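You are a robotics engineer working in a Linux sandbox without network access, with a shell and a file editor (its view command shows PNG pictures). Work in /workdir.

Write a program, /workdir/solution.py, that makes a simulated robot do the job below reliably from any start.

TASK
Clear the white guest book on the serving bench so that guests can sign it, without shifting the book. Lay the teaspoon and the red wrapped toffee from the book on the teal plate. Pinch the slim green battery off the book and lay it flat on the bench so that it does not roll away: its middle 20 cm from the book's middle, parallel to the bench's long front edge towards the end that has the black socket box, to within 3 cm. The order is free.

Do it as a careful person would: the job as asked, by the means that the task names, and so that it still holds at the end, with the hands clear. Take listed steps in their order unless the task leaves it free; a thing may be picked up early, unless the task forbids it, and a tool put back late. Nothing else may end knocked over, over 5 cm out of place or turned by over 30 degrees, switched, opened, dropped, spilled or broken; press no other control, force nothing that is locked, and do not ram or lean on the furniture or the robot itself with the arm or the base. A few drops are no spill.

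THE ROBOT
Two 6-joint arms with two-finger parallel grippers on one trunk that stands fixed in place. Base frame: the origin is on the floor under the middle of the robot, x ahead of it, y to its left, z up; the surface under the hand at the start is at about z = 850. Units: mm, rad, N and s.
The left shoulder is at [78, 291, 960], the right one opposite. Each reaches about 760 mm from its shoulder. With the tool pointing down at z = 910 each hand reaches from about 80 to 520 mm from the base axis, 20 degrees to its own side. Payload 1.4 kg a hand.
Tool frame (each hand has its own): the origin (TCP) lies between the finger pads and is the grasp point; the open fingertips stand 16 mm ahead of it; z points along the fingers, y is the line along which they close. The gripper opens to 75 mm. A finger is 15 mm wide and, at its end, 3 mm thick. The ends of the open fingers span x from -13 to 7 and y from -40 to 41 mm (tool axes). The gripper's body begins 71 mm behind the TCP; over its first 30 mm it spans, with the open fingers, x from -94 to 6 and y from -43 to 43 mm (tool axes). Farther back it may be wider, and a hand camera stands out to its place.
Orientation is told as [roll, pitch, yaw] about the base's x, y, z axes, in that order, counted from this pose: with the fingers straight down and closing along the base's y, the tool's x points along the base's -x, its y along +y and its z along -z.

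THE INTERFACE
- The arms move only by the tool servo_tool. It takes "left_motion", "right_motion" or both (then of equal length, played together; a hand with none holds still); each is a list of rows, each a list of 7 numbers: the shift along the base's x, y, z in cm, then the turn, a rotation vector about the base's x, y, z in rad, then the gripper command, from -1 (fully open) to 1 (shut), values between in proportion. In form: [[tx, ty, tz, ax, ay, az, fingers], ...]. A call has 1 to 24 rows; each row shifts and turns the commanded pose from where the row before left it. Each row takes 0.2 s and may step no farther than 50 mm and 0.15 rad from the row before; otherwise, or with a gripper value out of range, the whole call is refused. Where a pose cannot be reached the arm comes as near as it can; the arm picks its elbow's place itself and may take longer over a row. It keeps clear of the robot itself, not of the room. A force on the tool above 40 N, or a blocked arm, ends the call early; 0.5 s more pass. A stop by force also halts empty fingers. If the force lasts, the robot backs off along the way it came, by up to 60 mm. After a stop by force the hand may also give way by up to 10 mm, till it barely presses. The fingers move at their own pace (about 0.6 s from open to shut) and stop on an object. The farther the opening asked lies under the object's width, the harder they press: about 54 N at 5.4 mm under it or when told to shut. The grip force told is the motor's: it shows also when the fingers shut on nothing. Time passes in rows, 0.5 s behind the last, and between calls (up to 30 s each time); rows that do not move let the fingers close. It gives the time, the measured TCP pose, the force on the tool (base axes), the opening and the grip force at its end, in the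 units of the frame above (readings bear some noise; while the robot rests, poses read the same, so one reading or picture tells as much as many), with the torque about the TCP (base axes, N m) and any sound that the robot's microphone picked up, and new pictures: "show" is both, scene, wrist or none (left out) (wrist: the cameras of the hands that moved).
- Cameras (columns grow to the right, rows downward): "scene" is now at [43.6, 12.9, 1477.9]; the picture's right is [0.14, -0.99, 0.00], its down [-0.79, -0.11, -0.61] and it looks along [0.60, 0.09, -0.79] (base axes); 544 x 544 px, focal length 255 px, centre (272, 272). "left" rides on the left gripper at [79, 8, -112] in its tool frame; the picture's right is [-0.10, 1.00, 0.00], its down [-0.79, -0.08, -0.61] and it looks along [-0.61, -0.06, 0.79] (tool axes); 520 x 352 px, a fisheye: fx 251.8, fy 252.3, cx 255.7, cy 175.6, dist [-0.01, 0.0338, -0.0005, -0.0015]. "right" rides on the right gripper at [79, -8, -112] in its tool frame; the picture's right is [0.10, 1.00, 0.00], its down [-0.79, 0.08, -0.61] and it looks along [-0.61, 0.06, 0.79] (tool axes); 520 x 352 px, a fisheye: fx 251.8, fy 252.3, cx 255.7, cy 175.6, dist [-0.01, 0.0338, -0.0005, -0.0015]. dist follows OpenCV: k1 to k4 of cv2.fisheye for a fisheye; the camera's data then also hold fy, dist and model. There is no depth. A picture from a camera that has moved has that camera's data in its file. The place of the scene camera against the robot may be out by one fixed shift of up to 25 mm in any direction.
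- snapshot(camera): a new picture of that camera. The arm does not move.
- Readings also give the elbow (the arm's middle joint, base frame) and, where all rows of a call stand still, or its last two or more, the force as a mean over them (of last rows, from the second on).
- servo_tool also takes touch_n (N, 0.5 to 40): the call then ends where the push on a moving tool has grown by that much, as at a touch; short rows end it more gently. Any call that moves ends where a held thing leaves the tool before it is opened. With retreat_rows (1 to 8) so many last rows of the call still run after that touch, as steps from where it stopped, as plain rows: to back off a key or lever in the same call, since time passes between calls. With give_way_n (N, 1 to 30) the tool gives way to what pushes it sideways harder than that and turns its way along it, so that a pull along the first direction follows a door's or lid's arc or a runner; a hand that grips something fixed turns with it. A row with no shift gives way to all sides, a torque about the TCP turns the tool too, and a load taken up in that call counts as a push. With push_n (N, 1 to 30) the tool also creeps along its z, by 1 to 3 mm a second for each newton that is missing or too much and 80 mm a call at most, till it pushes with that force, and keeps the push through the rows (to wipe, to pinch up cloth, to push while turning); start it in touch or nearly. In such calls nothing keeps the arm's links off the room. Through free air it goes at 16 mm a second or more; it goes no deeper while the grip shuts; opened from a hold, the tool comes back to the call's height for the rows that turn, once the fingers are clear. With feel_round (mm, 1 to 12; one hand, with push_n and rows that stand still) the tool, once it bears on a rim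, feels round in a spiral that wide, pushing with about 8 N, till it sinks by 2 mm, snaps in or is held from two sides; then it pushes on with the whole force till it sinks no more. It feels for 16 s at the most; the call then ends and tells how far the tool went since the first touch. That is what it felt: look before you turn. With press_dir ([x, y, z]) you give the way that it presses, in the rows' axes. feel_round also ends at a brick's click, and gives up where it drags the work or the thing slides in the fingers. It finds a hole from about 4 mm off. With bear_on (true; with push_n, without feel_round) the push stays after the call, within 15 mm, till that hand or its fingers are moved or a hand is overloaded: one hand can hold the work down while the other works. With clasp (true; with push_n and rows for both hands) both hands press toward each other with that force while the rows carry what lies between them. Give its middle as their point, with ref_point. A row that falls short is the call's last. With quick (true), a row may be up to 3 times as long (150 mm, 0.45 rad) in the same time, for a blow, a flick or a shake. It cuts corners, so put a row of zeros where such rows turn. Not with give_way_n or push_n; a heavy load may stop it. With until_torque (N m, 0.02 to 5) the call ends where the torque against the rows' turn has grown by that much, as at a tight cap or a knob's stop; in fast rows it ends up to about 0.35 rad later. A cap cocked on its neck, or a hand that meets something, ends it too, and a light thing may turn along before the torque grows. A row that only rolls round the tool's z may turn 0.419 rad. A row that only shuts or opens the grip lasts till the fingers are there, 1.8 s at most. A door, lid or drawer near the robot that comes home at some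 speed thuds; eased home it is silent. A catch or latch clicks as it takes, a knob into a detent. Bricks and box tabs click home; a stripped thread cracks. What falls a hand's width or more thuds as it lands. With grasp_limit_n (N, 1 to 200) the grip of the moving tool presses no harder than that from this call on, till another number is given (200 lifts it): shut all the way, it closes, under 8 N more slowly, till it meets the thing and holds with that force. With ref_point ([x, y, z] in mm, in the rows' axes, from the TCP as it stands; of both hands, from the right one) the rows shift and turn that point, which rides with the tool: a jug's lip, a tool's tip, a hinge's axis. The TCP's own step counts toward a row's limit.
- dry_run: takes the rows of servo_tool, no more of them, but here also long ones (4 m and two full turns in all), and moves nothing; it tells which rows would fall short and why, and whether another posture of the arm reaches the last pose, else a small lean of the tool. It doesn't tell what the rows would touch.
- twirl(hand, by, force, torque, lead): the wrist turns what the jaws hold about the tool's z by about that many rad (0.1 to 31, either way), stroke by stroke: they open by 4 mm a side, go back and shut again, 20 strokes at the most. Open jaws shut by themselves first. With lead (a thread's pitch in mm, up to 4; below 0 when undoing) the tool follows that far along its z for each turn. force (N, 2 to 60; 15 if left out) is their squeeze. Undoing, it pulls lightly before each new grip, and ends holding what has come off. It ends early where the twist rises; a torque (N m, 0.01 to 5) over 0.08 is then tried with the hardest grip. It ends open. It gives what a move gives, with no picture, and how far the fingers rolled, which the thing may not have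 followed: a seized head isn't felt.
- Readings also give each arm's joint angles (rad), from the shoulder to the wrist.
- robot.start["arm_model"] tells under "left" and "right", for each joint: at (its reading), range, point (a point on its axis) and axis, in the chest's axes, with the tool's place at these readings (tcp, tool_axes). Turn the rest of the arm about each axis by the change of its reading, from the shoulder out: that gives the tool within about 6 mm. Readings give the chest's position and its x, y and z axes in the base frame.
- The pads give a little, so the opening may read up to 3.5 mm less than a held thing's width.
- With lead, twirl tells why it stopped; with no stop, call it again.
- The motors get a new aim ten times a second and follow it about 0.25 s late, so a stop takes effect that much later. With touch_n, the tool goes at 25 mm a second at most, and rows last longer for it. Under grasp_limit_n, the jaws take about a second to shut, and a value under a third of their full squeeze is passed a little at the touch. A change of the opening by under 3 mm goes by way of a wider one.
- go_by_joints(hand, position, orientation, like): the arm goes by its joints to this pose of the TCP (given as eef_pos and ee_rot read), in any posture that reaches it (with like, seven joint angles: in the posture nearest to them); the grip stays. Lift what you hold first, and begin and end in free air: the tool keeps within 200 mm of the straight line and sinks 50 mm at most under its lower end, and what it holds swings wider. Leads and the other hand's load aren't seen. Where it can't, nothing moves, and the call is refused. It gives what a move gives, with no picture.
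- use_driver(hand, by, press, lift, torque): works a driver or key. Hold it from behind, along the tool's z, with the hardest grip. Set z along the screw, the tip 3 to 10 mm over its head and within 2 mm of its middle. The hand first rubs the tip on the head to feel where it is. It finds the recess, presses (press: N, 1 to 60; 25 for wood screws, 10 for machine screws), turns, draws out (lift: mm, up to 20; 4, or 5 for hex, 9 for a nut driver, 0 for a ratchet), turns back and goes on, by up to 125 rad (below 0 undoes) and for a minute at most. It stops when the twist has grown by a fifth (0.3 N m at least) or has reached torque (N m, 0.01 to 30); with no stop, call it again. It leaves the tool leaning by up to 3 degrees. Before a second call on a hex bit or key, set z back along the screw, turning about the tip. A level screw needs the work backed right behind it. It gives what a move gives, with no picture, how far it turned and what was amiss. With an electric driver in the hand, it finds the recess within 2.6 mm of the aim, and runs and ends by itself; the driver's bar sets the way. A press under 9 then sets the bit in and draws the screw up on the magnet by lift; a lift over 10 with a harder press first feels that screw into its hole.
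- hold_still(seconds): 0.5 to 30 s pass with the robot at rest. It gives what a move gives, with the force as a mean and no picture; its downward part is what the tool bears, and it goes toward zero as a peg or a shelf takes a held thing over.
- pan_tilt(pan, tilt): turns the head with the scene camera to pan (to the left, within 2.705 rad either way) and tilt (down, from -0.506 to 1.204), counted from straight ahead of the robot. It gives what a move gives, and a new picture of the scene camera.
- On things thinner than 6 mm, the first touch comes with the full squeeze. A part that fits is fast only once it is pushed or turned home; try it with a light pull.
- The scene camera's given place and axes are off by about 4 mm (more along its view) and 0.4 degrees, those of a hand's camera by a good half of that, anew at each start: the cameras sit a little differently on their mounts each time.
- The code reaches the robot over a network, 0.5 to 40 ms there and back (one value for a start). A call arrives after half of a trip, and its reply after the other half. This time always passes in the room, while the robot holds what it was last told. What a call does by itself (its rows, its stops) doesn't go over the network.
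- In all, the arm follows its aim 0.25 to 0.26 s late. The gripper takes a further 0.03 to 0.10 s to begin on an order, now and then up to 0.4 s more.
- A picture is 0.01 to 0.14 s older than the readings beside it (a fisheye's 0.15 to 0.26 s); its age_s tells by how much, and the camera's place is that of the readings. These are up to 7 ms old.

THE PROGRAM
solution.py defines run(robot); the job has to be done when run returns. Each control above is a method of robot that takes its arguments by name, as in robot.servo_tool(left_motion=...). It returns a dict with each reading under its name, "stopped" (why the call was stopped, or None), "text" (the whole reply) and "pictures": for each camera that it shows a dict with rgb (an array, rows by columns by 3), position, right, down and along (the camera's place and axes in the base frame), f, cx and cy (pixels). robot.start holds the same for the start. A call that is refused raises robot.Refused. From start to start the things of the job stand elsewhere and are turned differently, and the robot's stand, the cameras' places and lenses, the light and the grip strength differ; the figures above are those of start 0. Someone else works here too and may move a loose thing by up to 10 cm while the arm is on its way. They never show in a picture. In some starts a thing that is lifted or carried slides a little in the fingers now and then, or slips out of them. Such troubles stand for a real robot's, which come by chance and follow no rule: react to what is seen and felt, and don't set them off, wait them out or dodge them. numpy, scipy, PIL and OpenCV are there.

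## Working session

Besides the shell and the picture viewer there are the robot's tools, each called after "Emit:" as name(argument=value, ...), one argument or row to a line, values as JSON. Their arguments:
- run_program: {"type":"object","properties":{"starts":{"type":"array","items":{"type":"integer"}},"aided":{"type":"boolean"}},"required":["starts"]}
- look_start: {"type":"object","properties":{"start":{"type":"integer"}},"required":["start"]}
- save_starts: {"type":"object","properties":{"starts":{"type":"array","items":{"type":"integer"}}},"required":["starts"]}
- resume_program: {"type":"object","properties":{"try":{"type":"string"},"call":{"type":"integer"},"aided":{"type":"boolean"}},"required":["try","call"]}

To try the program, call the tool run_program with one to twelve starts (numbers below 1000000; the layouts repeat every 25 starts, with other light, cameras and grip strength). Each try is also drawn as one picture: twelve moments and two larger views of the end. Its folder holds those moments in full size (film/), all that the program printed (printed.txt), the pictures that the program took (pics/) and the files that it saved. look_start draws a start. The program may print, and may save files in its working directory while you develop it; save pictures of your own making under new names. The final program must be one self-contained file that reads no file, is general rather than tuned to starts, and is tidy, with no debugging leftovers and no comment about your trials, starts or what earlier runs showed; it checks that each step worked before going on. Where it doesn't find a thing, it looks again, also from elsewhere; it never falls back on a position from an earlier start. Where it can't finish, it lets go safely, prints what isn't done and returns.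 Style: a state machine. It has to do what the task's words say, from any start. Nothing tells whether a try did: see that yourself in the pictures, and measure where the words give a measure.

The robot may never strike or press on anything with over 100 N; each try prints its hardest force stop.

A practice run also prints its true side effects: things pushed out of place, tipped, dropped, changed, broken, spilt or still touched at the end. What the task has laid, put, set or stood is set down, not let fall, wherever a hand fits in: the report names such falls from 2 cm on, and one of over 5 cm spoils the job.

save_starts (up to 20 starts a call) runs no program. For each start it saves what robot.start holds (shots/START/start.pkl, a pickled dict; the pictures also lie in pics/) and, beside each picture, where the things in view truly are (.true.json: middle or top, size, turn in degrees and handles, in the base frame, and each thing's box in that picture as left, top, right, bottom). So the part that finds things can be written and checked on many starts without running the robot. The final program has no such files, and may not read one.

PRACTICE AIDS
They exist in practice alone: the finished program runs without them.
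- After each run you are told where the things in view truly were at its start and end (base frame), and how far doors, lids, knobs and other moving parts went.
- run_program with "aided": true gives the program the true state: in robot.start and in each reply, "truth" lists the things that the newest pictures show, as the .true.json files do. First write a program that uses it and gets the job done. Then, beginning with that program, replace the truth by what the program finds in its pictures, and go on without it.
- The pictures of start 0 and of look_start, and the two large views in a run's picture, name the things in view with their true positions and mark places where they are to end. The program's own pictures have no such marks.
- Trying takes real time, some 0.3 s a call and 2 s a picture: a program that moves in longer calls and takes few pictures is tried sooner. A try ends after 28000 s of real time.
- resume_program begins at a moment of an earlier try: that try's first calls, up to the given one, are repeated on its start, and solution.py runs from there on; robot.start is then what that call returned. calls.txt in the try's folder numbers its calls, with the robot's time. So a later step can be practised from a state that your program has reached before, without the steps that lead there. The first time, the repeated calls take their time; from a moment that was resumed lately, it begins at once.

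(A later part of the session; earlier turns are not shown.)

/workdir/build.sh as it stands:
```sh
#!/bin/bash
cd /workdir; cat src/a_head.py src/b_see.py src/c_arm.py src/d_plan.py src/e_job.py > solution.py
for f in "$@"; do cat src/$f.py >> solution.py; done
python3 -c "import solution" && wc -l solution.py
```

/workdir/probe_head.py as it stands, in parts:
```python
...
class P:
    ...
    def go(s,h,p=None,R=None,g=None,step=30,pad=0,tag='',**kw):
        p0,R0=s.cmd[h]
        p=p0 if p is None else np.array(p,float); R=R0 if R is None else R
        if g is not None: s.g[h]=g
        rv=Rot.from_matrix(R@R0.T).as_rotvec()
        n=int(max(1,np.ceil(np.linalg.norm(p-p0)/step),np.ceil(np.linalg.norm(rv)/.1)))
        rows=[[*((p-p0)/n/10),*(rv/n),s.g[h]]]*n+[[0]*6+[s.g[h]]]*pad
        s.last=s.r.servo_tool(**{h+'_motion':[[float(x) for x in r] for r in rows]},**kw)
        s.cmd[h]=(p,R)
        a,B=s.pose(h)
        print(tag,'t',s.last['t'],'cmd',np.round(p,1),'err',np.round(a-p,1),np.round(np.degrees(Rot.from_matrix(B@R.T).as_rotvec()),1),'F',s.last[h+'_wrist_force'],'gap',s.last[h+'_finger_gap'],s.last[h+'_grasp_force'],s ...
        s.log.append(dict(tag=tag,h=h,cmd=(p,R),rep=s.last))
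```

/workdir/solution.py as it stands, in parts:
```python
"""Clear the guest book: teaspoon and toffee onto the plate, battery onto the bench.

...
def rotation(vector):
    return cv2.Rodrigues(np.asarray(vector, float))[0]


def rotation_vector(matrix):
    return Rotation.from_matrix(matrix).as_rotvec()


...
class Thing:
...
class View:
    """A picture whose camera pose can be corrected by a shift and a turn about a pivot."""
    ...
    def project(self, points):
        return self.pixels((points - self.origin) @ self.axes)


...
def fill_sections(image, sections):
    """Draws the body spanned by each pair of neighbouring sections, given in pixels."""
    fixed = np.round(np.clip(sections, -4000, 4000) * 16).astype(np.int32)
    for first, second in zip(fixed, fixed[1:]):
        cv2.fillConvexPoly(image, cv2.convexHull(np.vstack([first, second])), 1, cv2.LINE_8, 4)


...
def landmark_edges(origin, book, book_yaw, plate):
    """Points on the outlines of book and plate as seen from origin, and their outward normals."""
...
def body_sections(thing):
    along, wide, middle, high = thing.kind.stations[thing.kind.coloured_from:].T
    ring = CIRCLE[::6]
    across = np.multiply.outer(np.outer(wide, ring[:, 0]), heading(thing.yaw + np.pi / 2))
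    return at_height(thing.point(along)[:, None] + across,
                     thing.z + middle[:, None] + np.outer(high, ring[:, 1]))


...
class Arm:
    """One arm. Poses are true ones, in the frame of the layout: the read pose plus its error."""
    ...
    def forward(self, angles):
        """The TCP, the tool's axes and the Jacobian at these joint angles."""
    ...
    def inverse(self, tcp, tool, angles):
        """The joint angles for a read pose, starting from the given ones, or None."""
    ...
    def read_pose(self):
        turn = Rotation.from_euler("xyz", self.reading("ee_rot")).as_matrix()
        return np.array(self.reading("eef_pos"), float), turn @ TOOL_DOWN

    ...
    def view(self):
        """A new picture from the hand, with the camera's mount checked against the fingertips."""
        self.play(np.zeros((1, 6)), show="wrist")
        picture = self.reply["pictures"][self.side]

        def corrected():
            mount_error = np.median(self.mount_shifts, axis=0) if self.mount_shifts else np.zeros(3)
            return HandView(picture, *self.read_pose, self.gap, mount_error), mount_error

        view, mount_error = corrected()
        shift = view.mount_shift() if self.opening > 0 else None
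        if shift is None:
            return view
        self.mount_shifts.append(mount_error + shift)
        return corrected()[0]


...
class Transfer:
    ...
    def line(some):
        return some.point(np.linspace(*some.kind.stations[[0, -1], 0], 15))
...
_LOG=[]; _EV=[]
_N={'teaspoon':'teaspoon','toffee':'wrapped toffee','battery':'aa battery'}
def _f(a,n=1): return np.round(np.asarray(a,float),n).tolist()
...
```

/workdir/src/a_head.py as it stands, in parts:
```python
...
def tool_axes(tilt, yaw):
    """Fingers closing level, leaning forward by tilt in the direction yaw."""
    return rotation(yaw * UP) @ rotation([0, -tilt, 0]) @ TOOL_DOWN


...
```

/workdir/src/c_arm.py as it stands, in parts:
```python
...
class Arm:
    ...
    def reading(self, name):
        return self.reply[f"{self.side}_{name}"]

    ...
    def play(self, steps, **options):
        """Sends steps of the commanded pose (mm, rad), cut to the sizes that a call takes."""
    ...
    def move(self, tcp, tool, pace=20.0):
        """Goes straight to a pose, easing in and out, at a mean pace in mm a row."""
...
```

```bash
cd /workdir; cat > ov.py <<'E'
"""ov.py run n1 n2 ... : overlay of true things on hand pictures (log index)"""
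import sys,pickle,numpy as np,cv2
import solution as S
from scipy.spatial.transform import Rotation as Rot
run=sys.argv[1]; d=pickle.load(open(f'runs/{run}/log.pkl','rb'))
evs=[e for e in d['ev'] if 'scene' not in d['log'][e['n']-1][2]['pictures']]
N={'teaspoon':S.SPOON,'wrapped toffee':S.TOFFEE,'aa battery':S.BATTERY}
if len(sys.argv)<3: print([e['n'] for e in evs]); sys.exit()
tiles=[]
for n in map(int,sys.argv[2:]):
    e=[e for e in evs if e['n']==n][0]; rep=d['log'][n-1][2]; side=list(rep['pictures'])[0]; pic=rep['pictures'][side]
    v=S.View(pic); v.origin=e['origin']; v.axes=e['axes']
    Z=2; im=cv2.resize(pic['rgb'],None,fx=Z,fy=Z,interpolation=cv2.INTER_CUBIC).copy()
    st=e['state']; pts,_=S.landmark_edges(v.origin,st[6:8],st[8],st[9:])
    for p in v.project(pts): cv2.circle(im,tuple(np.round((p+.5)*Z-.5).astype(int).tolist()),1,(255,0,255),-1)
    T={t['name']:t for t in rep.get('truth',[])}
    if 'guest book' in T:
        sh=st[6:8]-T['guest book']['centre'][:2]
        for name,k in N.items():
            if name in T:
                t=T[name]; z=861 if t['centre'][2]>866 else 855 if t['centre'][2]>860 else 850
                th=S.Thing(k,np.array(t['centre'][:2])+sh,np.radians(t['yaw']),z)
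                m=np.zeros(im.shape[:2],np.uint8); S.fill_sections(m,(v.project(S.body_sections(th))+.5)*Z-.5)
                cs,_=cv2.findContours(m,cv2.RETR_EXTERNAL,cv2.CHAIN_APPROX_NONE); cv2.drawContours(im,cs,-1,(255,255,0),1)
    im=im[::-1,::-1][120:620,120:920].copy()
    cv2.putText(im,str(n),(5,20),0,.7,(255,255,255),2); tiles.append(im)
if len(tiles)%2: tiles.append(tiles[0]*0)
cv2.imwrite('pics/ov.png',np.vstack([np.hstack(tiles[i:i+2]) for i in range(0,len(tiles),2)])[...,::-1])
E
python3 ov.py 007_start0; python3 ov.py 007_start0 8 17 91 101
```

```text
[8, 13, 17, 25, 28, 35, 39, 46, 51, 56, 64, 67, 71, 79, 84, 91, 93, 95, 97, 101, 109, 128, 130, 133, 137]
```

View /workdir/pics/ov.png

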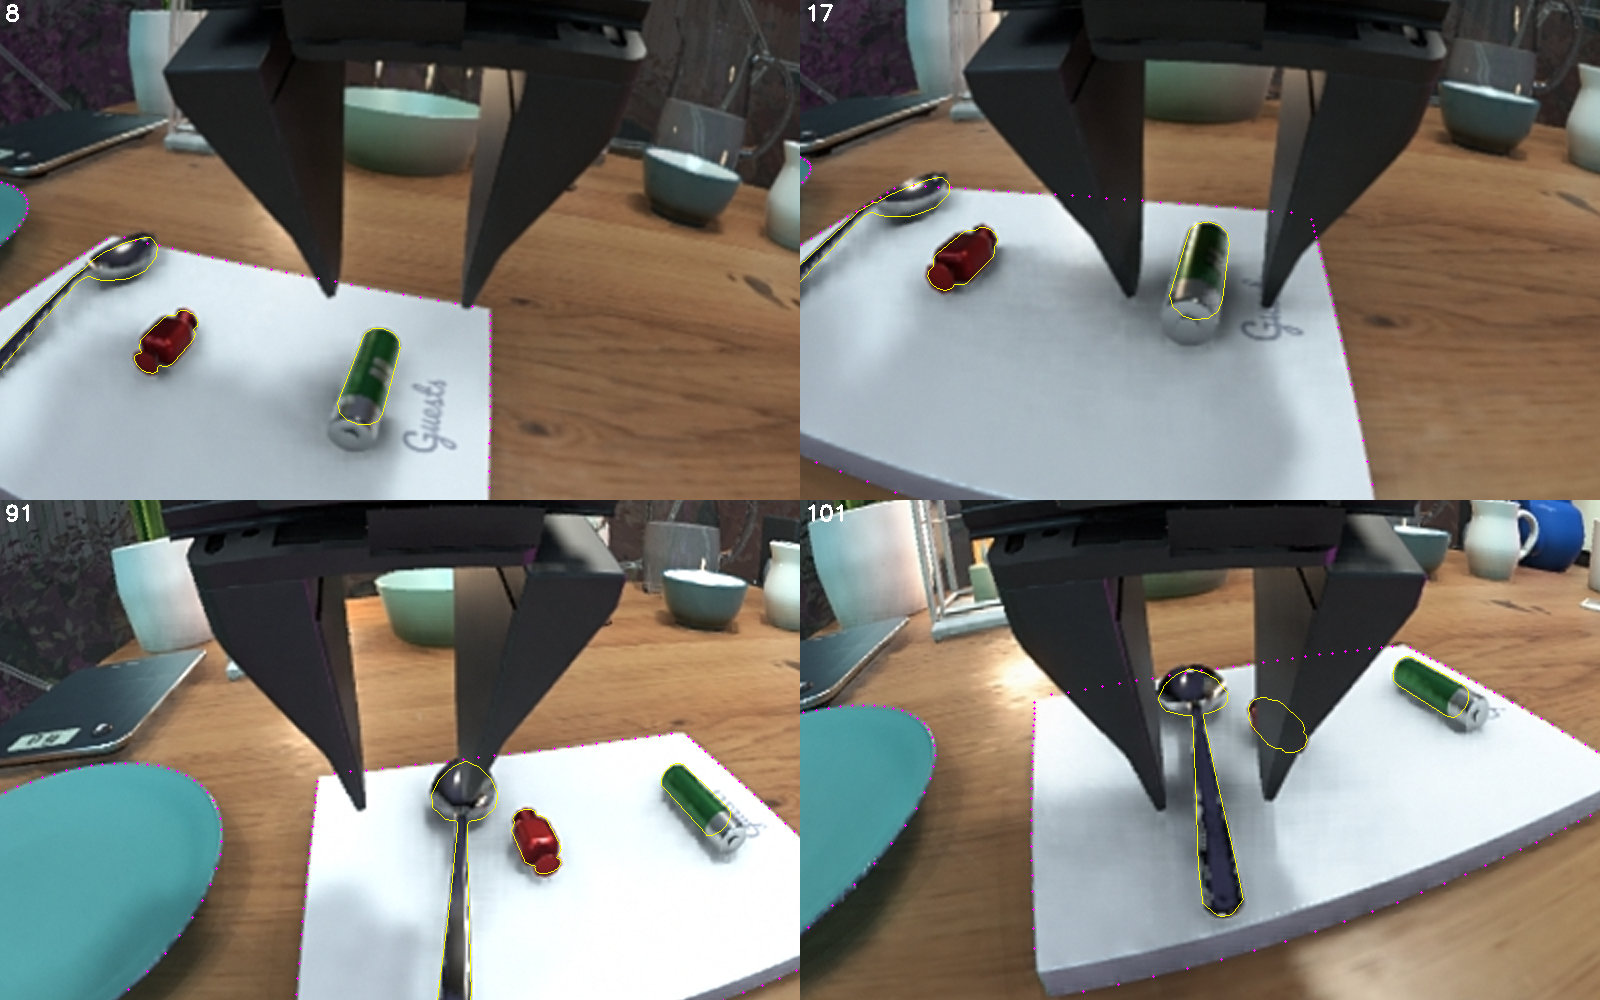

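```bash
cd /workdir; cat > tl.py <<'E'
import sys,pickle,numpy as np
run,name=sys.argv[1],sys.argv[2]; d=pickle.load(open(f'runs/{run}/log.pkl','rb'))
last=None
for i,(n,k,r) in enumerate(d['log']):
    for t in r.get('truth',[]):
        if name in t['name']:
            x={k:v for k,v in t.items() if k not in('name','box','boxes','picture_box')}
            s=str(x)
            if s!=last: print(i+1,r['t'],list(r.get('pictures',{})),s)
            last=s
E
python3 tl.py 007_start0 teaspoon | cut -c1-250; python3 tl.py 007_start0 "aa batt" | cut -c1-250 | head
```

```text
1 2.8 [] {'centre': [518.0, 143.0, 868.0], 'size': [140.0, 29.0, 14.0], 'yaw': 0.0, 'tilt': 0, 'foot_top_z': [861.0, 875.0], 'handles': [[499.0, 143.0, 868.0]]}
90 169.1 [] {'centre': [511.0, 118.0, 868.0], 'size': [140.0, 29.0, 14.0], 'yaw': -12.0, 'tilt': 0, 'foot_top_z': [861.0, 875.0], 'handles': [[492.0, 122.0, 868.0]]}
106 189.1 [] {'centre': [510.0, 116.0, 868.0], 'size': [140.0, 29.0, 14.0], 'yaw': -11.0, 'tilt': 5, 'foot_top_z': [860.0, 877.0], 'handles': [[491.0, 119.0, 868.0]]}
107 190.5 [] {'centre': [510.0, 116.0, 891.0], 'size': [140.0, 29.0, 14.0], 'yaw': -11.0, 'tilt': 5, 'foot_top_z': [882.0, 900.0], 'handles': [[491.0, 120.0, 891.0]]}
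108 194.1 [] {'centre': [507.0, 307.0, 893.0], 'size': [140.0, 29.0, 14.0], 'yaw': -11.0, 'tilt': 5, 'foot_top_z': [883.0, 902.0], 'handles': [[488.0, 311.0, 893.0]]}
110 196.3 [] {'centre': [508.0, 309.0, 877.0], 'size': [140.0, 29.0, 14.0], 'yaw': -11.0, 'tilt': 5, 'foot_top_z': [868.0, 886.0], 'handles': [[489.0, 312.0, 877.0]]}
111 197.7 [] {'centre': [508.0, 309.0, 867.0], 'size': [140.0, 29.0, 14.0], 'yaw': -11.0, 'tilt': 5, 'foot_top_z': [859.0, 876.0], 'handles': [[489.0, 313.0, 867.0]]}
112 198.4 [] {'centre': [509.0, 309.0, 867.0], 'size': [140.0, 29.0, 14.0], 'yaw': -11.0, 'tilt': 5, 'foot_top_z': [859.0, 876.0], 'handles': [[490.0, 313.0, 867.0]]}
113 199.2 [] {'centre': [510.0, 309.0, 867.0], 'size': [140.0, 29.0, 14.0], 'yaw': -11.0, 'tilt': 5, 'foot_top_z': [859.0, 875.0], 'handles': [[491.0, 313.0, 867.0]]}
114 199.9 [] {'centre': [511.0, 310.0, 867.0], 'size': [140.0, 29.0, 14.0], 'yaw': -11.0, 'tilt': 5, 'foot_top_z': [858.0, 875.0], 'handles': [[492.0, 313.0, 867.0]]}
115 200.7 [] {'centre': [511.0, 310.0, 865.0], 'size': [140.0, 29.0, 14.0], 'yaw': -11.0, 'tilt': 5, 'foot_top_z': [855.0, 875.0], 'handles': [[492.0, 313.0, 865.0]]}
116 201.4 [] {'centre': [511.0, 310.0, 865.0], 'size': [140.0, 29.0, 14.0], 'yaw': -11.0, 'tilt': 5, 'foot_top_z': [854.0, 875.0], 'handles': [[492.0, 313.0, 865.0]]}
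117 202.2 [] {'centre': [513.0, 310.0, 864.0], 'size': [140.0, 29.0, 14.0], 'yaw': -11.0, 'tilt': 5, 'foot_top_z': [854.0, 874.0], 'handles': [[494.0, 313.0, 865.0]]}
119 204.7 [] {'centre': [513.0, 308.0, 864.0], 'size': [140.0, 29.0, 14.0], 'yaw': -11.0, 'tilt': 18, 'foot_top_z': [851.0, 877.0], 'handles': [[494.0, 312.0, 865.0]]}
145 246.5 [] {'centre': [513.0, 308.0, 864.0], 'size': [140.0, 29.0, 14.0], 'yaw': -12.0, 'tilt': 18, 'foot_top_z': [851.0, 877.0], 'handles': [[494.0, 312.0, 865.0]]}
147 249.6 [] {'centre': [513.0, 309.0, 864.0], 'size': [140.0, 29.0, 14.0], 'yaw': -12.0, 'tilt': 18, 'foot_top_z': [851.0, 877.0], 'handles': [[494.0, 313.0, 864.0]]}
1 2.8 [] {'centre': [518.0, 13.0, 868.0], 'size': [50.0, 14.0, 15.0], 'yaw': 0.0, 'tilt': 0, 'foot_top_z': [861.0, 875.0]}
16 27.3 [] {'centre': [518.0, 12.0, 868.0], 'size': [50.0, 14.0, 15.0], 'yaw': 0.0, 'tilt': 10, 'foot_top_z': [860.0, 876.0]}
17 28.1 ['right'] {'centre': [518.0, 11.0, 868.0], 'size': [50.0, 14.0, 15.0], 'yaw': 0.0, 'tilt': 13, 'foot_top_z': [859.0, 877.0]}
106 189.1 [] {'centre': [518.0, 12.0, 868.0], 'size': [50.0, 14.0, 15.0], 'yaw': 0.0, 'tilt': 12, 'foot_top_z': [860.0, 877.0]}
134 232.6 [] {'centre': [518.0, 11.0, 868.0], 'size': [50.0, 14.0, 15.0], 'yaw': 0.0, 'tilt': 11, 'foot_top_z': [860.0, 877.0]}
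```

```bash
cd /workdir; python3 ov.py 007_start0 109 128 137 97
```

```text
(no output)
```

View /workdir/pics/ov.png

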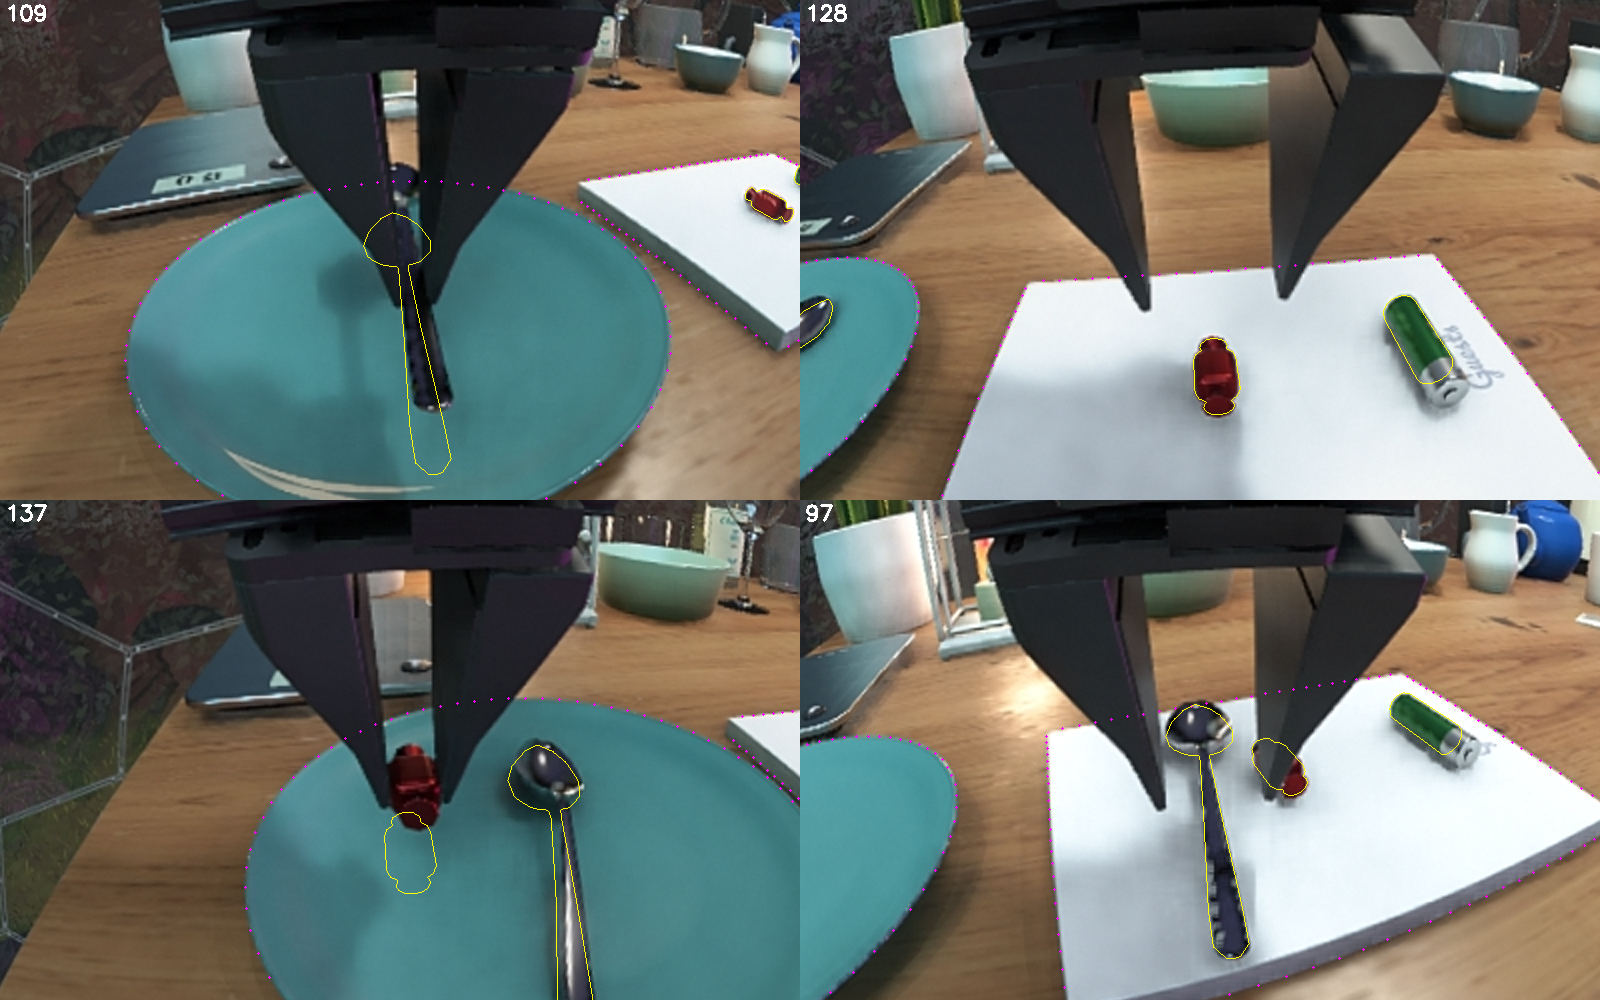

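```bash
cd /workdir; cat > jan2.py <<'E'
import sys,pickle,numpy as np
import solution as S
np.set_printoptions(linewidth=200,suppress=True,precision=1)
def series(run,side):
    d=pickle.load(open(f'runs/{run}/log.pkl','rb'))
    class R: start=d['start']
    a=S.Arm(R,side); p,Rm=a.read_pose; q=a.angles; out=[]
    for i,(n,k,r) in enumerate(d['log']):
        rows=k.get(side+'_motion')
        if rows is None: continue
        qs=[]
        for row in rows:
            p=p+10*np.array(row[:3]); Rm=S.rotation(row[3:6])@Rm
            qq=a.inverse(p,Rm,q); q=q if qq is None else qq; qs.append(q)
        a.reply=r
        out.append(dict(n=i+1,t=r['t'],cmd=np.array(qs),meas=a.angles,k=k,rep=r,p=p.copy(),tcp=a.read_pose[0]))
    return out
if __name__=='__main__':
    o=series(sys.argv[1],sys.argv[2]); lo,hi=int(sys.argv[3]),int(sys.argv[4])
    for a,b in zip(o,o[1:]):
        if lo<=b['n']<=hi: print(f"{b['n']:3d} {len(b['cmd']):2d} dcmd",np.round(1e3*(b['cmd'][-1]-a['cmd'][-1])).astype(int),'dmeas',np.round(1e3*(b['meas']-a['meas'])).astype(int),'lead',1e3*(b['cmd'][-1]-b['meas']))
E
python3 jan2.py 007_start0 right 0 52
```

```text
  3  4 dcmd [   4 -279  241   58    0    5] dmeas [   1 -286  233   50    0   -1] lead [  1.6 -11.3   5.9   9.4   0.    4.6]
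  4  7 dcmd [-581 -139  -28  -45  -65 -267] dmeas [-576 -148  -12  -35  -56 -260] lead [ -3.   -2.5 -10.1  -0.5  -9.2  -2.7]
  6 18 dcmd [1223  619 -529 -288  355  854] dmeas [1214  608 -542 -282  337  845] lead [ 5.3  8.1  3.6 -6.4  9.4  6.1]
  7  6 dcmd [ -11  325 -415   86    3  -14] dmeas [  -4  324 -416   81    3   -6] lead [-2.3  8.7  3.8 -1.2  9.1 -1.8]
  8  1 dcmd [0 0 0 0 0 0] dmeas [-1  0 -2  1  0 -1] lead [-1.8  8.3  5.4 -2.2  9.3 -1.3]
  9  2 dcmd [  -2  -50  132 -112  -56   83] dmeas [ -1 -17 124 -95 -42  75] lead [ -2.7 -24.9  13.4 -19.4  -5.3   6.7]
 10  1 dcmd [ -1  -7 -23  -4  -3   0] dmeas [  0 -11 -24  -4  -2   3] lead [ -3.8 -20.7  14.6 -18.8  -6.    3.8]
 11  1 dcmd [ -1   5  30   0  -1 -10] dmeas [  2  -5  42 -17   1   0] lead [ -6.4 -11.3   2.2  -1.7  -8.5  -5.9]
 12  1 dcmd [ -2  24 -35  24  -2  -2] dmeas [ -3   3 -34  26  -3   1] lead [-5.8 10.1  1.3 -3.2 -7.6 -9.1]
 13  1 dcmd [0 0 0 0 0 0] dmeas [ 0  1 -1  1  0  0] lead [-5.6  9.5  2.7 -4.  -7.5 -9. ]
 14  2 dcmd [ -9  11  -7 -15  -6 -12] dmeas [-11  16 -13  -7  -8 -16] lead [ -4.    4.    8.8 -11.5  -5.3  -4.5]
 15  4 dcmd [  7 -29  95 -67  12  10] dmeas [  4  -8  95 -67   2   3] lead [ -1.  -16.8   8.5 -11.4   3.8   2.5]
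 16  2 dcmd [ -8   8  10 -20  -1  -1] dmeas [ -4  -2  10 -14   1   0] lead [ -4.6  -6.8   8.  -16.9   2.    2.1]
 17  1 dcmd [0 0 0 0 0 0] dmeas [0 0 0 0 0 1] lead [ -4.5  -6.6   7.7 -17.    1.6   1.3]
 18  5 dcmd [   0   25 -162  151    0    0] dmeas [  -2    9 -142  128    0    2] lead [ -2.3   9.8 -12.8   6.6   1.6  -0.4]
 19  3 dcmd [   0   35 -159  123    0    0] dmeas [   0   24 -147  117    0   -2] lead [ -2.1  20.2 -25.2  12.9   1.1   1.6]
 20  4 dcmd [  10 -423  569 -166    4    6] dmeas [   4 -385  536 -141   -2    0] lead [  3.9 -17.8   8.  -12.3   7.1   7.1]
 21 18 dcmd [-1222  -495   453   355  -364  -872] dmeas [-1219  -513   462   345  -351  -868] lead [ 1.2  0.6 -1.  -2.1 -5.4  3. ]
 23 18 dcmd [1214  613 -568 -288  324  871] dmeas [1211  605 -569 -290  314  870] lead [ 3.6  7.9 -0.7 -0.3  5.3  3.8]
 24  5 dcmd [ -11  372 -517  149  -16  -13] dmeas [  -5  373 -522  149   -2   -7] lead [-2.7  6.5  3.7 -0.7 -8.8 -3. ]
 25  1 dcmd [0 0 0 0 0 0] dmeas [-1 -2  3 -3 -2 -1] lead [-2.   8.6  0.3  1.9 -7.  -2.1]
 26  2 dcmd [  15 -138  312 -244   46  -18] dmeas [   8 -112  302 -233   28  -13] lead [  5.5 -17.4  10.4  -9.4  10.7  -7.7]
 27  1 dcmd [  1  -2 -21   4   4  -4] dmeas [ 2 -8  0 -3  7 -5] lead [  4.6 -11.7 -10.9  -2.4   7.4  -6.1]
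 28  1 dcmd [0 0 0 0 0 0] dmeas [ 0  1 -2  2  0  0] lead [  4.4 -12.2  -8.7  -4.1   7.3  -6.2]
 29  5 dcmd [   0   57 -191  167    0    0] dmeas [   3   34 -201  165    2   -1] lead [ 1.5 10.6  0.7 -2.2  4.7 -5.4]
 30  4 dcmd [   7 -412  548 -154    4   13] dmeas [   1 -387  539 -142    3   -1] lead [  8.  -14.7  10.  -13.6   5.2   9.3]
 31 18 dcmd [-1219  -498   453   364  -360  -849] dmeas [-1207  -524   475   343  -349  -833] lead [ -3.8  11.2 -11.6   8.2  -5.9  -7. ]
 33 18 dcmd [1226  572 -489 -373  371  889] dmeas [1216  571 -489 -370  355  877] lead [  6.2  12.2 -11.4   5.5  10.2   4.8]
 34  5 dcmd [ -10  327 -423   95    1  -12] dmeas [  -3  327 -434  101    2   -3] lead [-1.3 12.3 -1.2 -0.5  8.7 -3.9]
 35  1 dcmd [0 0 0 0 0 0] dmeas [ 0 -1  1 -1  0  1] lead [-1.2 13.1 -2.4  0.3  9.2 -4.5]
 36  3 dcmd [ -10  -37  117 -102  -22  -29] dmeas [ -8   2  99 -86  -8 -26] lead [ -3.1 -25.6  15.6 -16.   -4.7  -7.7]
 37  1 dcmd [ -1 -10   2  -4  -3  -2] dmeas [-3 -9  4 -5 -3 -7] lead [ -1.3 -27.1  13.4 -14.6  -4.8  -2.5]
 38  1 dcmd [ 7 -4 -7  0 -1 11] dmeas [ 1 -4 -3 -3 -2  5] lead [  4.2 -27.2   9.  -11.4  -3.6   3.9]
 39  1 dcmd [0 0 0 0 0 0] dmeas [ 1 -1 -5  1  1  0] lead [  3.  -26.1  14.1 -12.8  -4.4   3.5]
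 40  5 dcmd [   0   61 -209  173    0    0] dmeas [   2   25 -192  159   -1    0] lead [ 1.  10.  -3.5  1.2 -3.6  3.4]
 41  4 dcmd [   6 -416  561 -165   12    5] dmeas [   6 -388  547 -153    6    7] lead [  0.7 -18.2  10.8 -10.7   2.1   1.6]
 42 18 dcmd [-1225  -478   429   384  -359  -867] dmeas [-1225  -515   459   363  -352  -863] lead [  0.6  18.4 -20.   10.7  -5.3  -1.8]
 44 18 dcmd [1228  562 -479 -376  368  892] dmeas [1224  572 -496 -367  357  886] lead [ 3.9  9.  -2.5  2.1  5.6  4.8]
 45  5 dcmd [  -9  320 -407   87   -1   -5] dmeas [  -2  323 -418   92    1    3] lead [-2.8  6.   7.7 -2.3  4.3 -2.7]
 46  1 dcmd [0 0 0 0 0 0] dmeas [ 0  0 -1  0  0  0] lead [-2.8  5.8  8.3 -2.8  4.3 -2.7]
 47  2 dcmd [  -6  -43  125 -108  -23  -43] dmeas [ -3  -7 105 -87 -11 -35] lead [ -6.5 -29.7  28.4 -23.7  -8.  -10.7]
 48  1 dcmd [ -3 -10   6  -8  -2  -3] dmeas [ -6 -11  16 -19  -3  -8] lead [ -3.4 -28.5  18.6 -12.4  -7.3  -5.3]
 49  1 dcmd [  7  -2 -23  18   0  11] dmeas [  3  -2 -43  29   1   4] lead [  0.6 -29.   38.7 -23.5  -8.4   2.1]
 50  1 dcmd [ -7   0  41 -27  -1   0] dmeas [ -3  -5  57 -35  -6  -2] lead [ -3.5 -23.6  22.6 -15.2  -3.1   4.2]
 51  1 dcmd [0 0 0 0 0 0] dmeas [-1 -1  0  0  1  1] lead [ -2.8 -22.8  22.2 -15.   -4.2   3.2]
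 52  3 dcmd [  7  35  36 -46  18  17] dmeas [  3   5  43 -50   5  16] lead [  1.1   7.3  15.5 -11.2   8.8   4.4]
```

```bash
cd /workdir; cat > jan3.py <<'E'
import sys,pickle,numpy as np
import solution as S, jan2
import matplotlib; matplotlib.use('Agg'); import matplotlib.pyplot as plt
run=sys.argv[1]
fig,ax=plt.subplots(4,6,figsize=(18,11))
for si,side in enumerate(('left','right')):
    o=jan2.series(run,side)
    class R: start=pickle.load(open(f'runs/{run}/log.pkl','rb'))['start']
    a=S.Arm(R,side)
    L=np.array([1e3*(b['cmd'][-1]-b['meas']) for b in o])
    T=np.array([a.forward(b['meas'])[2].T@np.r_[np.array(b['rep'][side+'_wrist_force'])/1e3,b['rep'][side+'_ft_torque']] for b in o])
    D=np.r_[np.zeros((1,6)),np.diff([b['meas'] for b in o],axis=0)*1e3]
    for j in range(6):
        ax[2*si,j].scatter(L[:,j],T[:,j],c=np.clip(D[:,j],-8,8),cmap='coolwarm',s=14); ax[2*si,j].set_title(f'{side} J{j+1} torque vs lead')
        ax[2*si+1,j].scatter(np.arcsinh(D[:,j]/5),L[:,j],s=14); ax[2*si+1,j].set_title('lead vs asinh(move)')
plt.tight_layout(); plt.savefig('pics/j.png',dpi=80)
E
python3 jan3.py 007_start0
```

```text
Traceback (most recent call last):
  File "/workdir/jan3.py", line 3, in <module>
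    import matplotlib; matplotlib.use('Agg'); import matplotlib.pyplot as plt
    ^^^^^^^^^^^^^^^^^
ModuleNotFoundError: No module named 'matplotlib'
```

View /workdir/pics/j.png

```text
The path /workdir/pics/j.png does not exist. Please provide a valid path.
```

```bash
cd /workdir; cat > plot.py <<'E'
import numpy as np,cv2
def scatter(x,y,title='',c=None,size=260):
    im=np.full((size,size,3),255,np.uint8); x=np.asarray(x,float); y=np.asarray(y,float)
    x0,x1,y0,y1=x.min(),x.max()+1e-9,y.min(),y.max()+1e-9
    X=lambda v:int(15+(v-x0)/(x1-x0)*(size-30)); Y=lambda v:int(size-15-(v-y0)/(y1-y0)*(size-45))
    cv2.line(im,(X(0),0),(X(0),size),(200,200,200)); cv2.line(im,(0,Y(0)),(size,Y(0)),(200,200,200))
    for i in range(len(x)):
        k=0 if c is None else float(np.clip(c[i],-1,1))
        cv2.circle(im,(X(x[i]),Y(y[i])),2,(int(255*max(-k,0)),int(150*(1-abs(k))),int(255*max(k,0))),-1)
    cv2.putText(im,title,(3,11),0,.4,(0,0,0)); cv2.putText(im,f'x {x0:.3g}..{x1:.3g} y {y0:.3g}..{y1:.3g}',(3,24),0,.35,(0,0,0))
    cv2.rectangle(im,(0,0),(size-1,size-1),(0,0,0)); return im
def grid(rows,name): cv2.imwrite(name,np.vstack([np.hstack(r) for r in rows]))
E
cat > jan3.py <<'E'
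import sys,pickle,numpy as np
import solution as S, jan2, plot
run=sys.argv[1]; rows=[]
for si,side in enumerate(('left','right')):
    o=jan2.series(run,side)
    class R: start=pickle.load(open(f'runs/{run}/log.pkl','rb'))['start']
    a=S.Arm(R,side)
    L=np.array([1e3*(b['cmd'][-1]-b['meas']) for b in o])
    T=np.array([a.forward(b['meas'])[2].T@np.r_[np.array(b['rep'][side+'_wrist_force'])/1e3,b['rep'][side+'_ft_torque']] for b in o])
    D=np.r_[np.zeros((1,6)),np.diff([b['meas'] for b in o],axis=0)*1e3]
    rows.append([plot.scatter(L[:,j],T[:,j],f'{side} J{j+1} torque vs lead',D[:,j]/8) for j in range(6)])
    rows.append([plot.scatter(np.arcsinh(D[:,j]/5),L[:,j],'lead vs asinh(move)') for j in range(6)])
plot.grid(rows,'pics/j.png')
E
python3 jan3.py 007_start0
```

```text
(no output)
```

View /workdir/pics/j.png

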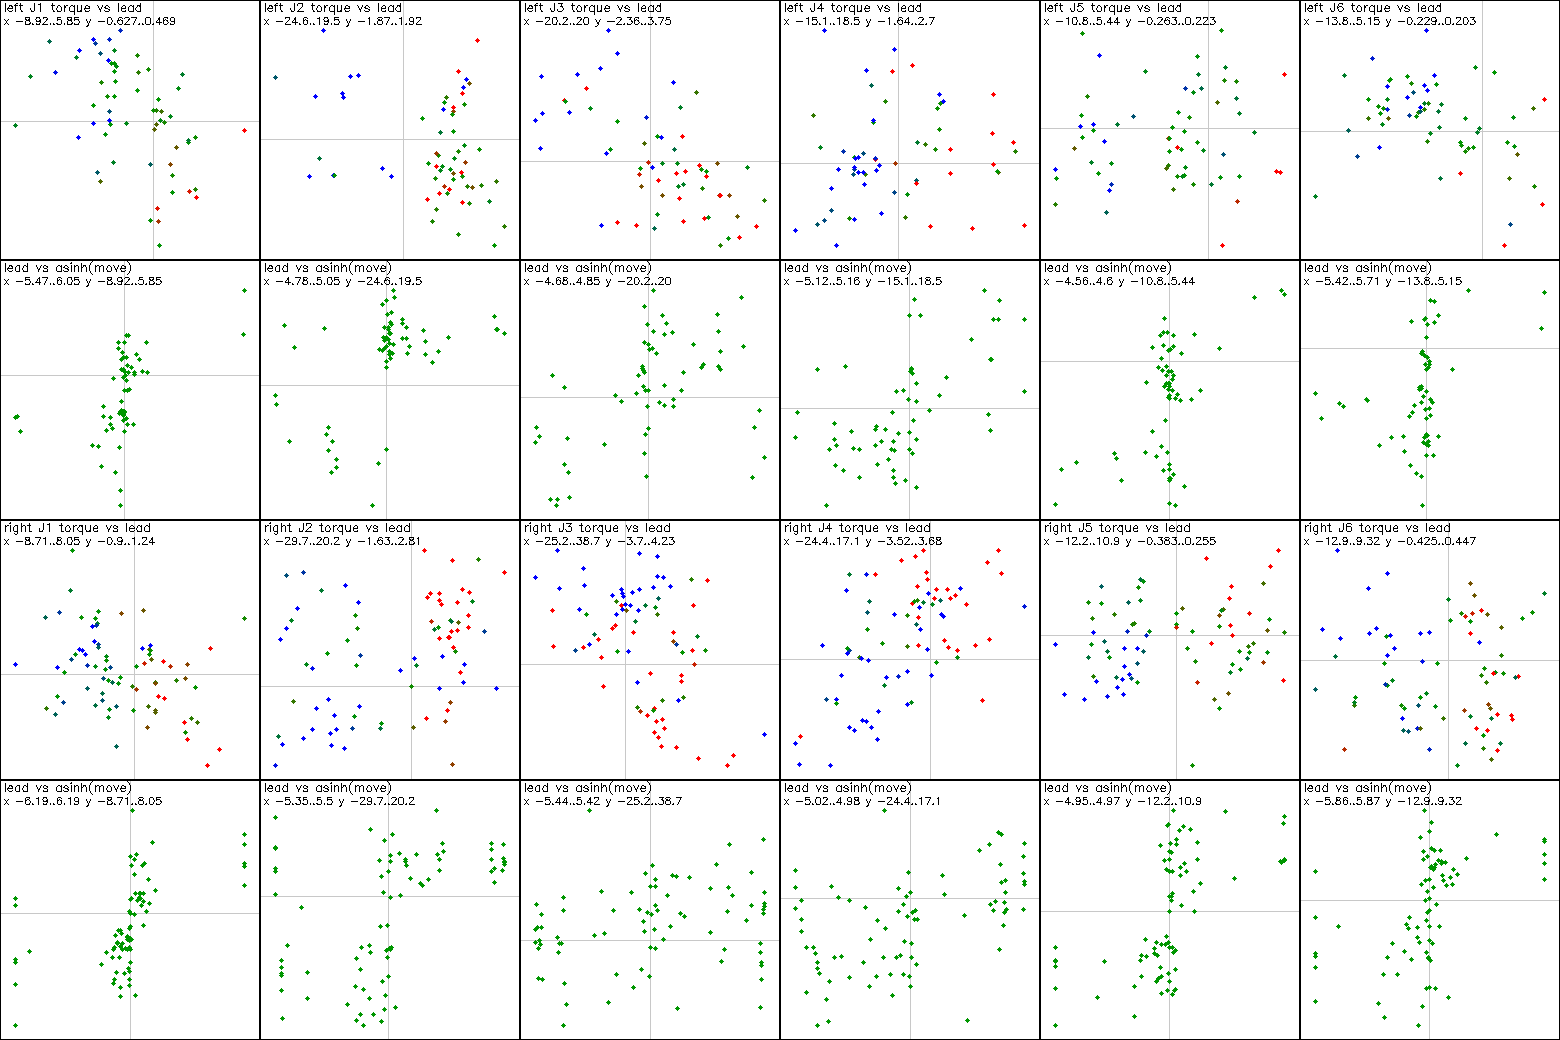

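```bash
cd /workdir; cat > jan4.py <<'E'
import sys,pickle,numpy as np
import solution as S, jan2, plot
np.set_printoptions(linewidth=200,suppress=True,precision=1)
run=sys.argv[1]; rows=[]
for si,side in enumerate(('left','right')):
    o=jan2.series(run,side)
    class R: start=pickle.load(open(f'runs/{run}/log.pkl','rb'))['start']
    a=S.Arm(R,side)
    Q=np.array([np.array(b['rep'][side+'_joint angles'])[a.real] for b in o])
    M=np.array([b['meas'] for b in o])
    E=[]
    for q,b in zip(Q,o):
        a.reply=b['rep']; p,Rm=a.read_pose; pp,RR,_=a.forward(q); E.append(np.r_[p-pp,1e3*S.rotation_vector(Rm@RR.T)])
    E=np.array(E); print(side,'pose - FK(joints): mean',E.mean(0).round(2).tolist(),'sd',E.std(0).round(2).tolist(), 'ik-joints sd',(1e3*(M-Q)).std(0))
    L=np.array([1e3*(b['cmd'][-1]-q) for b,q in zip(o,Q)])
    D=np.r_[np.zeros((1,6)),np.diff(Q,axis=0)*1e3]
    rows.append([plot.scatter(np.arcsinh(D[:,j]/5),L[:,j],'lead vs asinh(move)') for j in range(6)])
    if side=='right':
        for i in range(1,len(o)):
            if 33<=o[i]['n']<=52: print(o[i]['n'],len(o[i]['cmd']),np.round(1e3*(o[i]['cmd'][-1]-o[i-1]['cmd'][-1])).astype(int),D[i].round().astype(int),L[i],E[i])
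plot.grid(rows,'pics/j.png')
E
python3 jan4.py 007_start0
```

```text
left pose - FK(joints): mean [0.2, -0.07, 0.1, 0.15, -0.25, 0.14] sd [0.27, 0.25, 0.25, 0.96, 0.99, 1.04] ik-joints sd [0.7 0.7 1.2 1.  1.1 1. ]
right pose - FK(joints): mean [0.09, -0.12, 0.1, -0.05, 0.2, -0.13] sd [0.26, 0.3, 0.35, 0.91, 0.98, 1.15] ik-joints sd [0.7 1.2 2.4 1.6 0.9 1. ]
33 18 [1226  572 -489 -373  371  889] [1217  571 -487 -372  354  874] [  4.9  12.9 -12.9   7.7  10.7   6.3] [ 0.2 -0.6 -0.  -0.5  1.  -2.7]
34 5 [ -10  327 -423   95    1  -12] [  -4  328 -436  103    4   -2] [-1.2 12.1 -0.3 -0.5  7.4 -3.8] [-0.3  0.2 -0.2  0.7  1.2  0.6]
35 1 [0 0 0 0 0 0] [0 0 0 0 0 0] [-1.2 12.1 -0.3 -0.5  7.4 -3.8] [-0.3  0.2 -0.1  1.6  1.1  0.1]
36 3 [ -10  -37  117 -102  -22  -29] [ -8   0 101 -86  -9 -24] [ -3.1 -25.   15.9 -16.4  -5.3  -9. ] [-0.1 -0.  -0.4 -0.5  0.7  1.4]
37 1 [ -1 -10   2  -4  -3  -2] [ -2 -10   7  -7  -2  -7] [ -2.6 -25.3  11.2 -12.9  -6.   -4.1] [ 0.2 -0.5 -0.4 -0.6  1.7  0.6]
38 1 [ 7 -4 -7  0 -1 11] [ 0 -2 -7  0 -2  3] [  4.2 -27.2  11.2 -12.9  -4.7   3.9] [-0.2  0.1 -0.6  0.5  1.1  0.6]
39 1 [0 0 0 0 0 0] [ 2  0 -5  0  0  0] [  2.2 -27.2  16.2 -12.9  -4.7   3.9] [-0.1 -0.5 -0.1 -0.1  0.9 -1. ]
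40 5 [   0   61 -209  173    0    0] [   1   24 -192  159   -1    0] [ 1.2  9.6 -1.3  0.8 -3.7  3.8] [-0.3 -0.  -0.5 -0.5  1.2 -0.1]
41 4 [   6 -416  561 -165   12    5] [   7 -390  552 -155    5    7] [  0.4 -16.8   7.6  -9.2   3.2   2. ] [ 0.5 -0.1  0.3 -0.4 -0.9 -1.2]
42 18 [-1225  -478   429   384  -359  -867] [-1225  -514   457   363  -351  -862] [  0.1  19.1 -20.9  11.9  -5.2  -2.6] [-0.2 -0.1  0.   0.4  0.9  0.3]
44 18 [1228  562 -479 -376  368  892] [1225  573 -498 -365  358  887] [ 2.6  8.5 -1.6  1.3  4.8  2.8] [ 0.3 -0.5 -0.  -0.2  0.   0.9]
45 5 [  -9  320 -407   87   -1   -5] [  -3  321 -413   89    0    0] [-3.1  7.8  3.9 -0.3  4.1 -2.1] [ 0.2  0.1  0.1  0.5  0.2 -0.7]
46 1 [0 0 0 0 0 0] [0 0 0 0 0 0] [-3.1  7.8  3.9 -0.3  4.1 -2.1] [ 0.2  0.1  0.2  0.5  0.2 -0.7]
47 2 [  -6  -43  125 -108  -23  -43] [ -2  -7 104 -87 -11 -33] [ -7.4 -27.9  25.2 -21.   -8.2 -11.8] [ 0.2 -0.4 -0.1 -1.2  1.   0.2]
48 1 [ -3 -10   6  -8  -2  -3] [ -5  -9  13 -16  -3  -9] [ -4.9 -28.7  18.1 -12.5  -7.   -5.6] [ 0.6 -0.6  0.3  0.2 -0.8 -1.3]
49 1 [  7  -2 -23  18   0  11] [  2  -3 -42  28   0   3] [  0.5 -27.9  37.3 -22.2  -6.9   2.4] [ 0.1 -0.3 -0.2 -1.5  0.1 -1. ]
50 1 [ -7   0  41 -27  -1   0] [ -2  -2  54 -33  -4   0] [ -4.5 -25.6  24.  -16.2  -3.8   2.8] [ 0.3 -0.4  0.7  0.8 -1.   0.5]
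51 1 [0 0 0 0 0 0] [-2 -2  0  0  0  0] [ -2.5 -23.6  24.  -16.2  -3.8   2.8] [-0.1  0.  -0.1 -0.4 -0.4  0.5]
52 3 [  7  35  36 -46  18  17] [  4   4  45 -51   6  14] [  0.5   7.3  15.1 -11.    8.2   6. ] [ 0.2 -0.1  0.1  1.3  0.2 -1.8]
```

```bash
cd /workdir; cat > src/x_sysid.py <<'E'


def run(robot):
    np.set_printoptions(linewidth=200,suppress=True,precision=1)
    a=Arm(robot,'right')
    a.move(np.array([450,-250,960.]),tool_axes(0.5,0.3),25)
    a.move(np.array([500,-20,950.]),tool_axes(0.5,0.0),25)
    q=a.angles+a.lead; J=lambda: np.array(a.reading('joint angles'))[a.real]
    print(q.round(2).tolist())
    def step(dq,n,tag):
        nonlocal q
        m=J(); p=a.read_pose[0]
        P=[a.forward(q+np.array(dq)*1e-3*k/n) for k in range(n+1)]; q=q+np.array(dq)*1e-3
        t=a.reply['t']
        a.play([np.r_[b[0]-c[0],rotation_vector(b[1]@c[1].T)] for c,b in zip(P,P[1:])])
        print(tag,n,dq,'dmeas',np.round(1e3*(J()-m)).astype(int),'lead',np.round(1e3*(q-J())).astype(int),'dp',a.read_pose[0]-p,round(a.reply['t']-t,2))
    for i in range(2): step([0]*6,1,'zero')
    for n in (1,6):
        for i in range(3):
            for s in (1,-1): step([0,0,40*s,0,0,0],n,'J3')
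    for n in (1,6):
        for i in range(3):
            for s in (1,-1): step([0,-40*s,100*s,-80*s,0,0],n,'down')
    for i in range(10): step([0,0,4,0,0,0],1,'J3 small')
    for i in range(12): step([0,0,-4,0,0,0],1,'J3 small')
    for i in range(8): step([0.01,0,0,0,0,0],1,'tiny')
E
./build.sh x_sysid
```

```text
1132 solution.py
```

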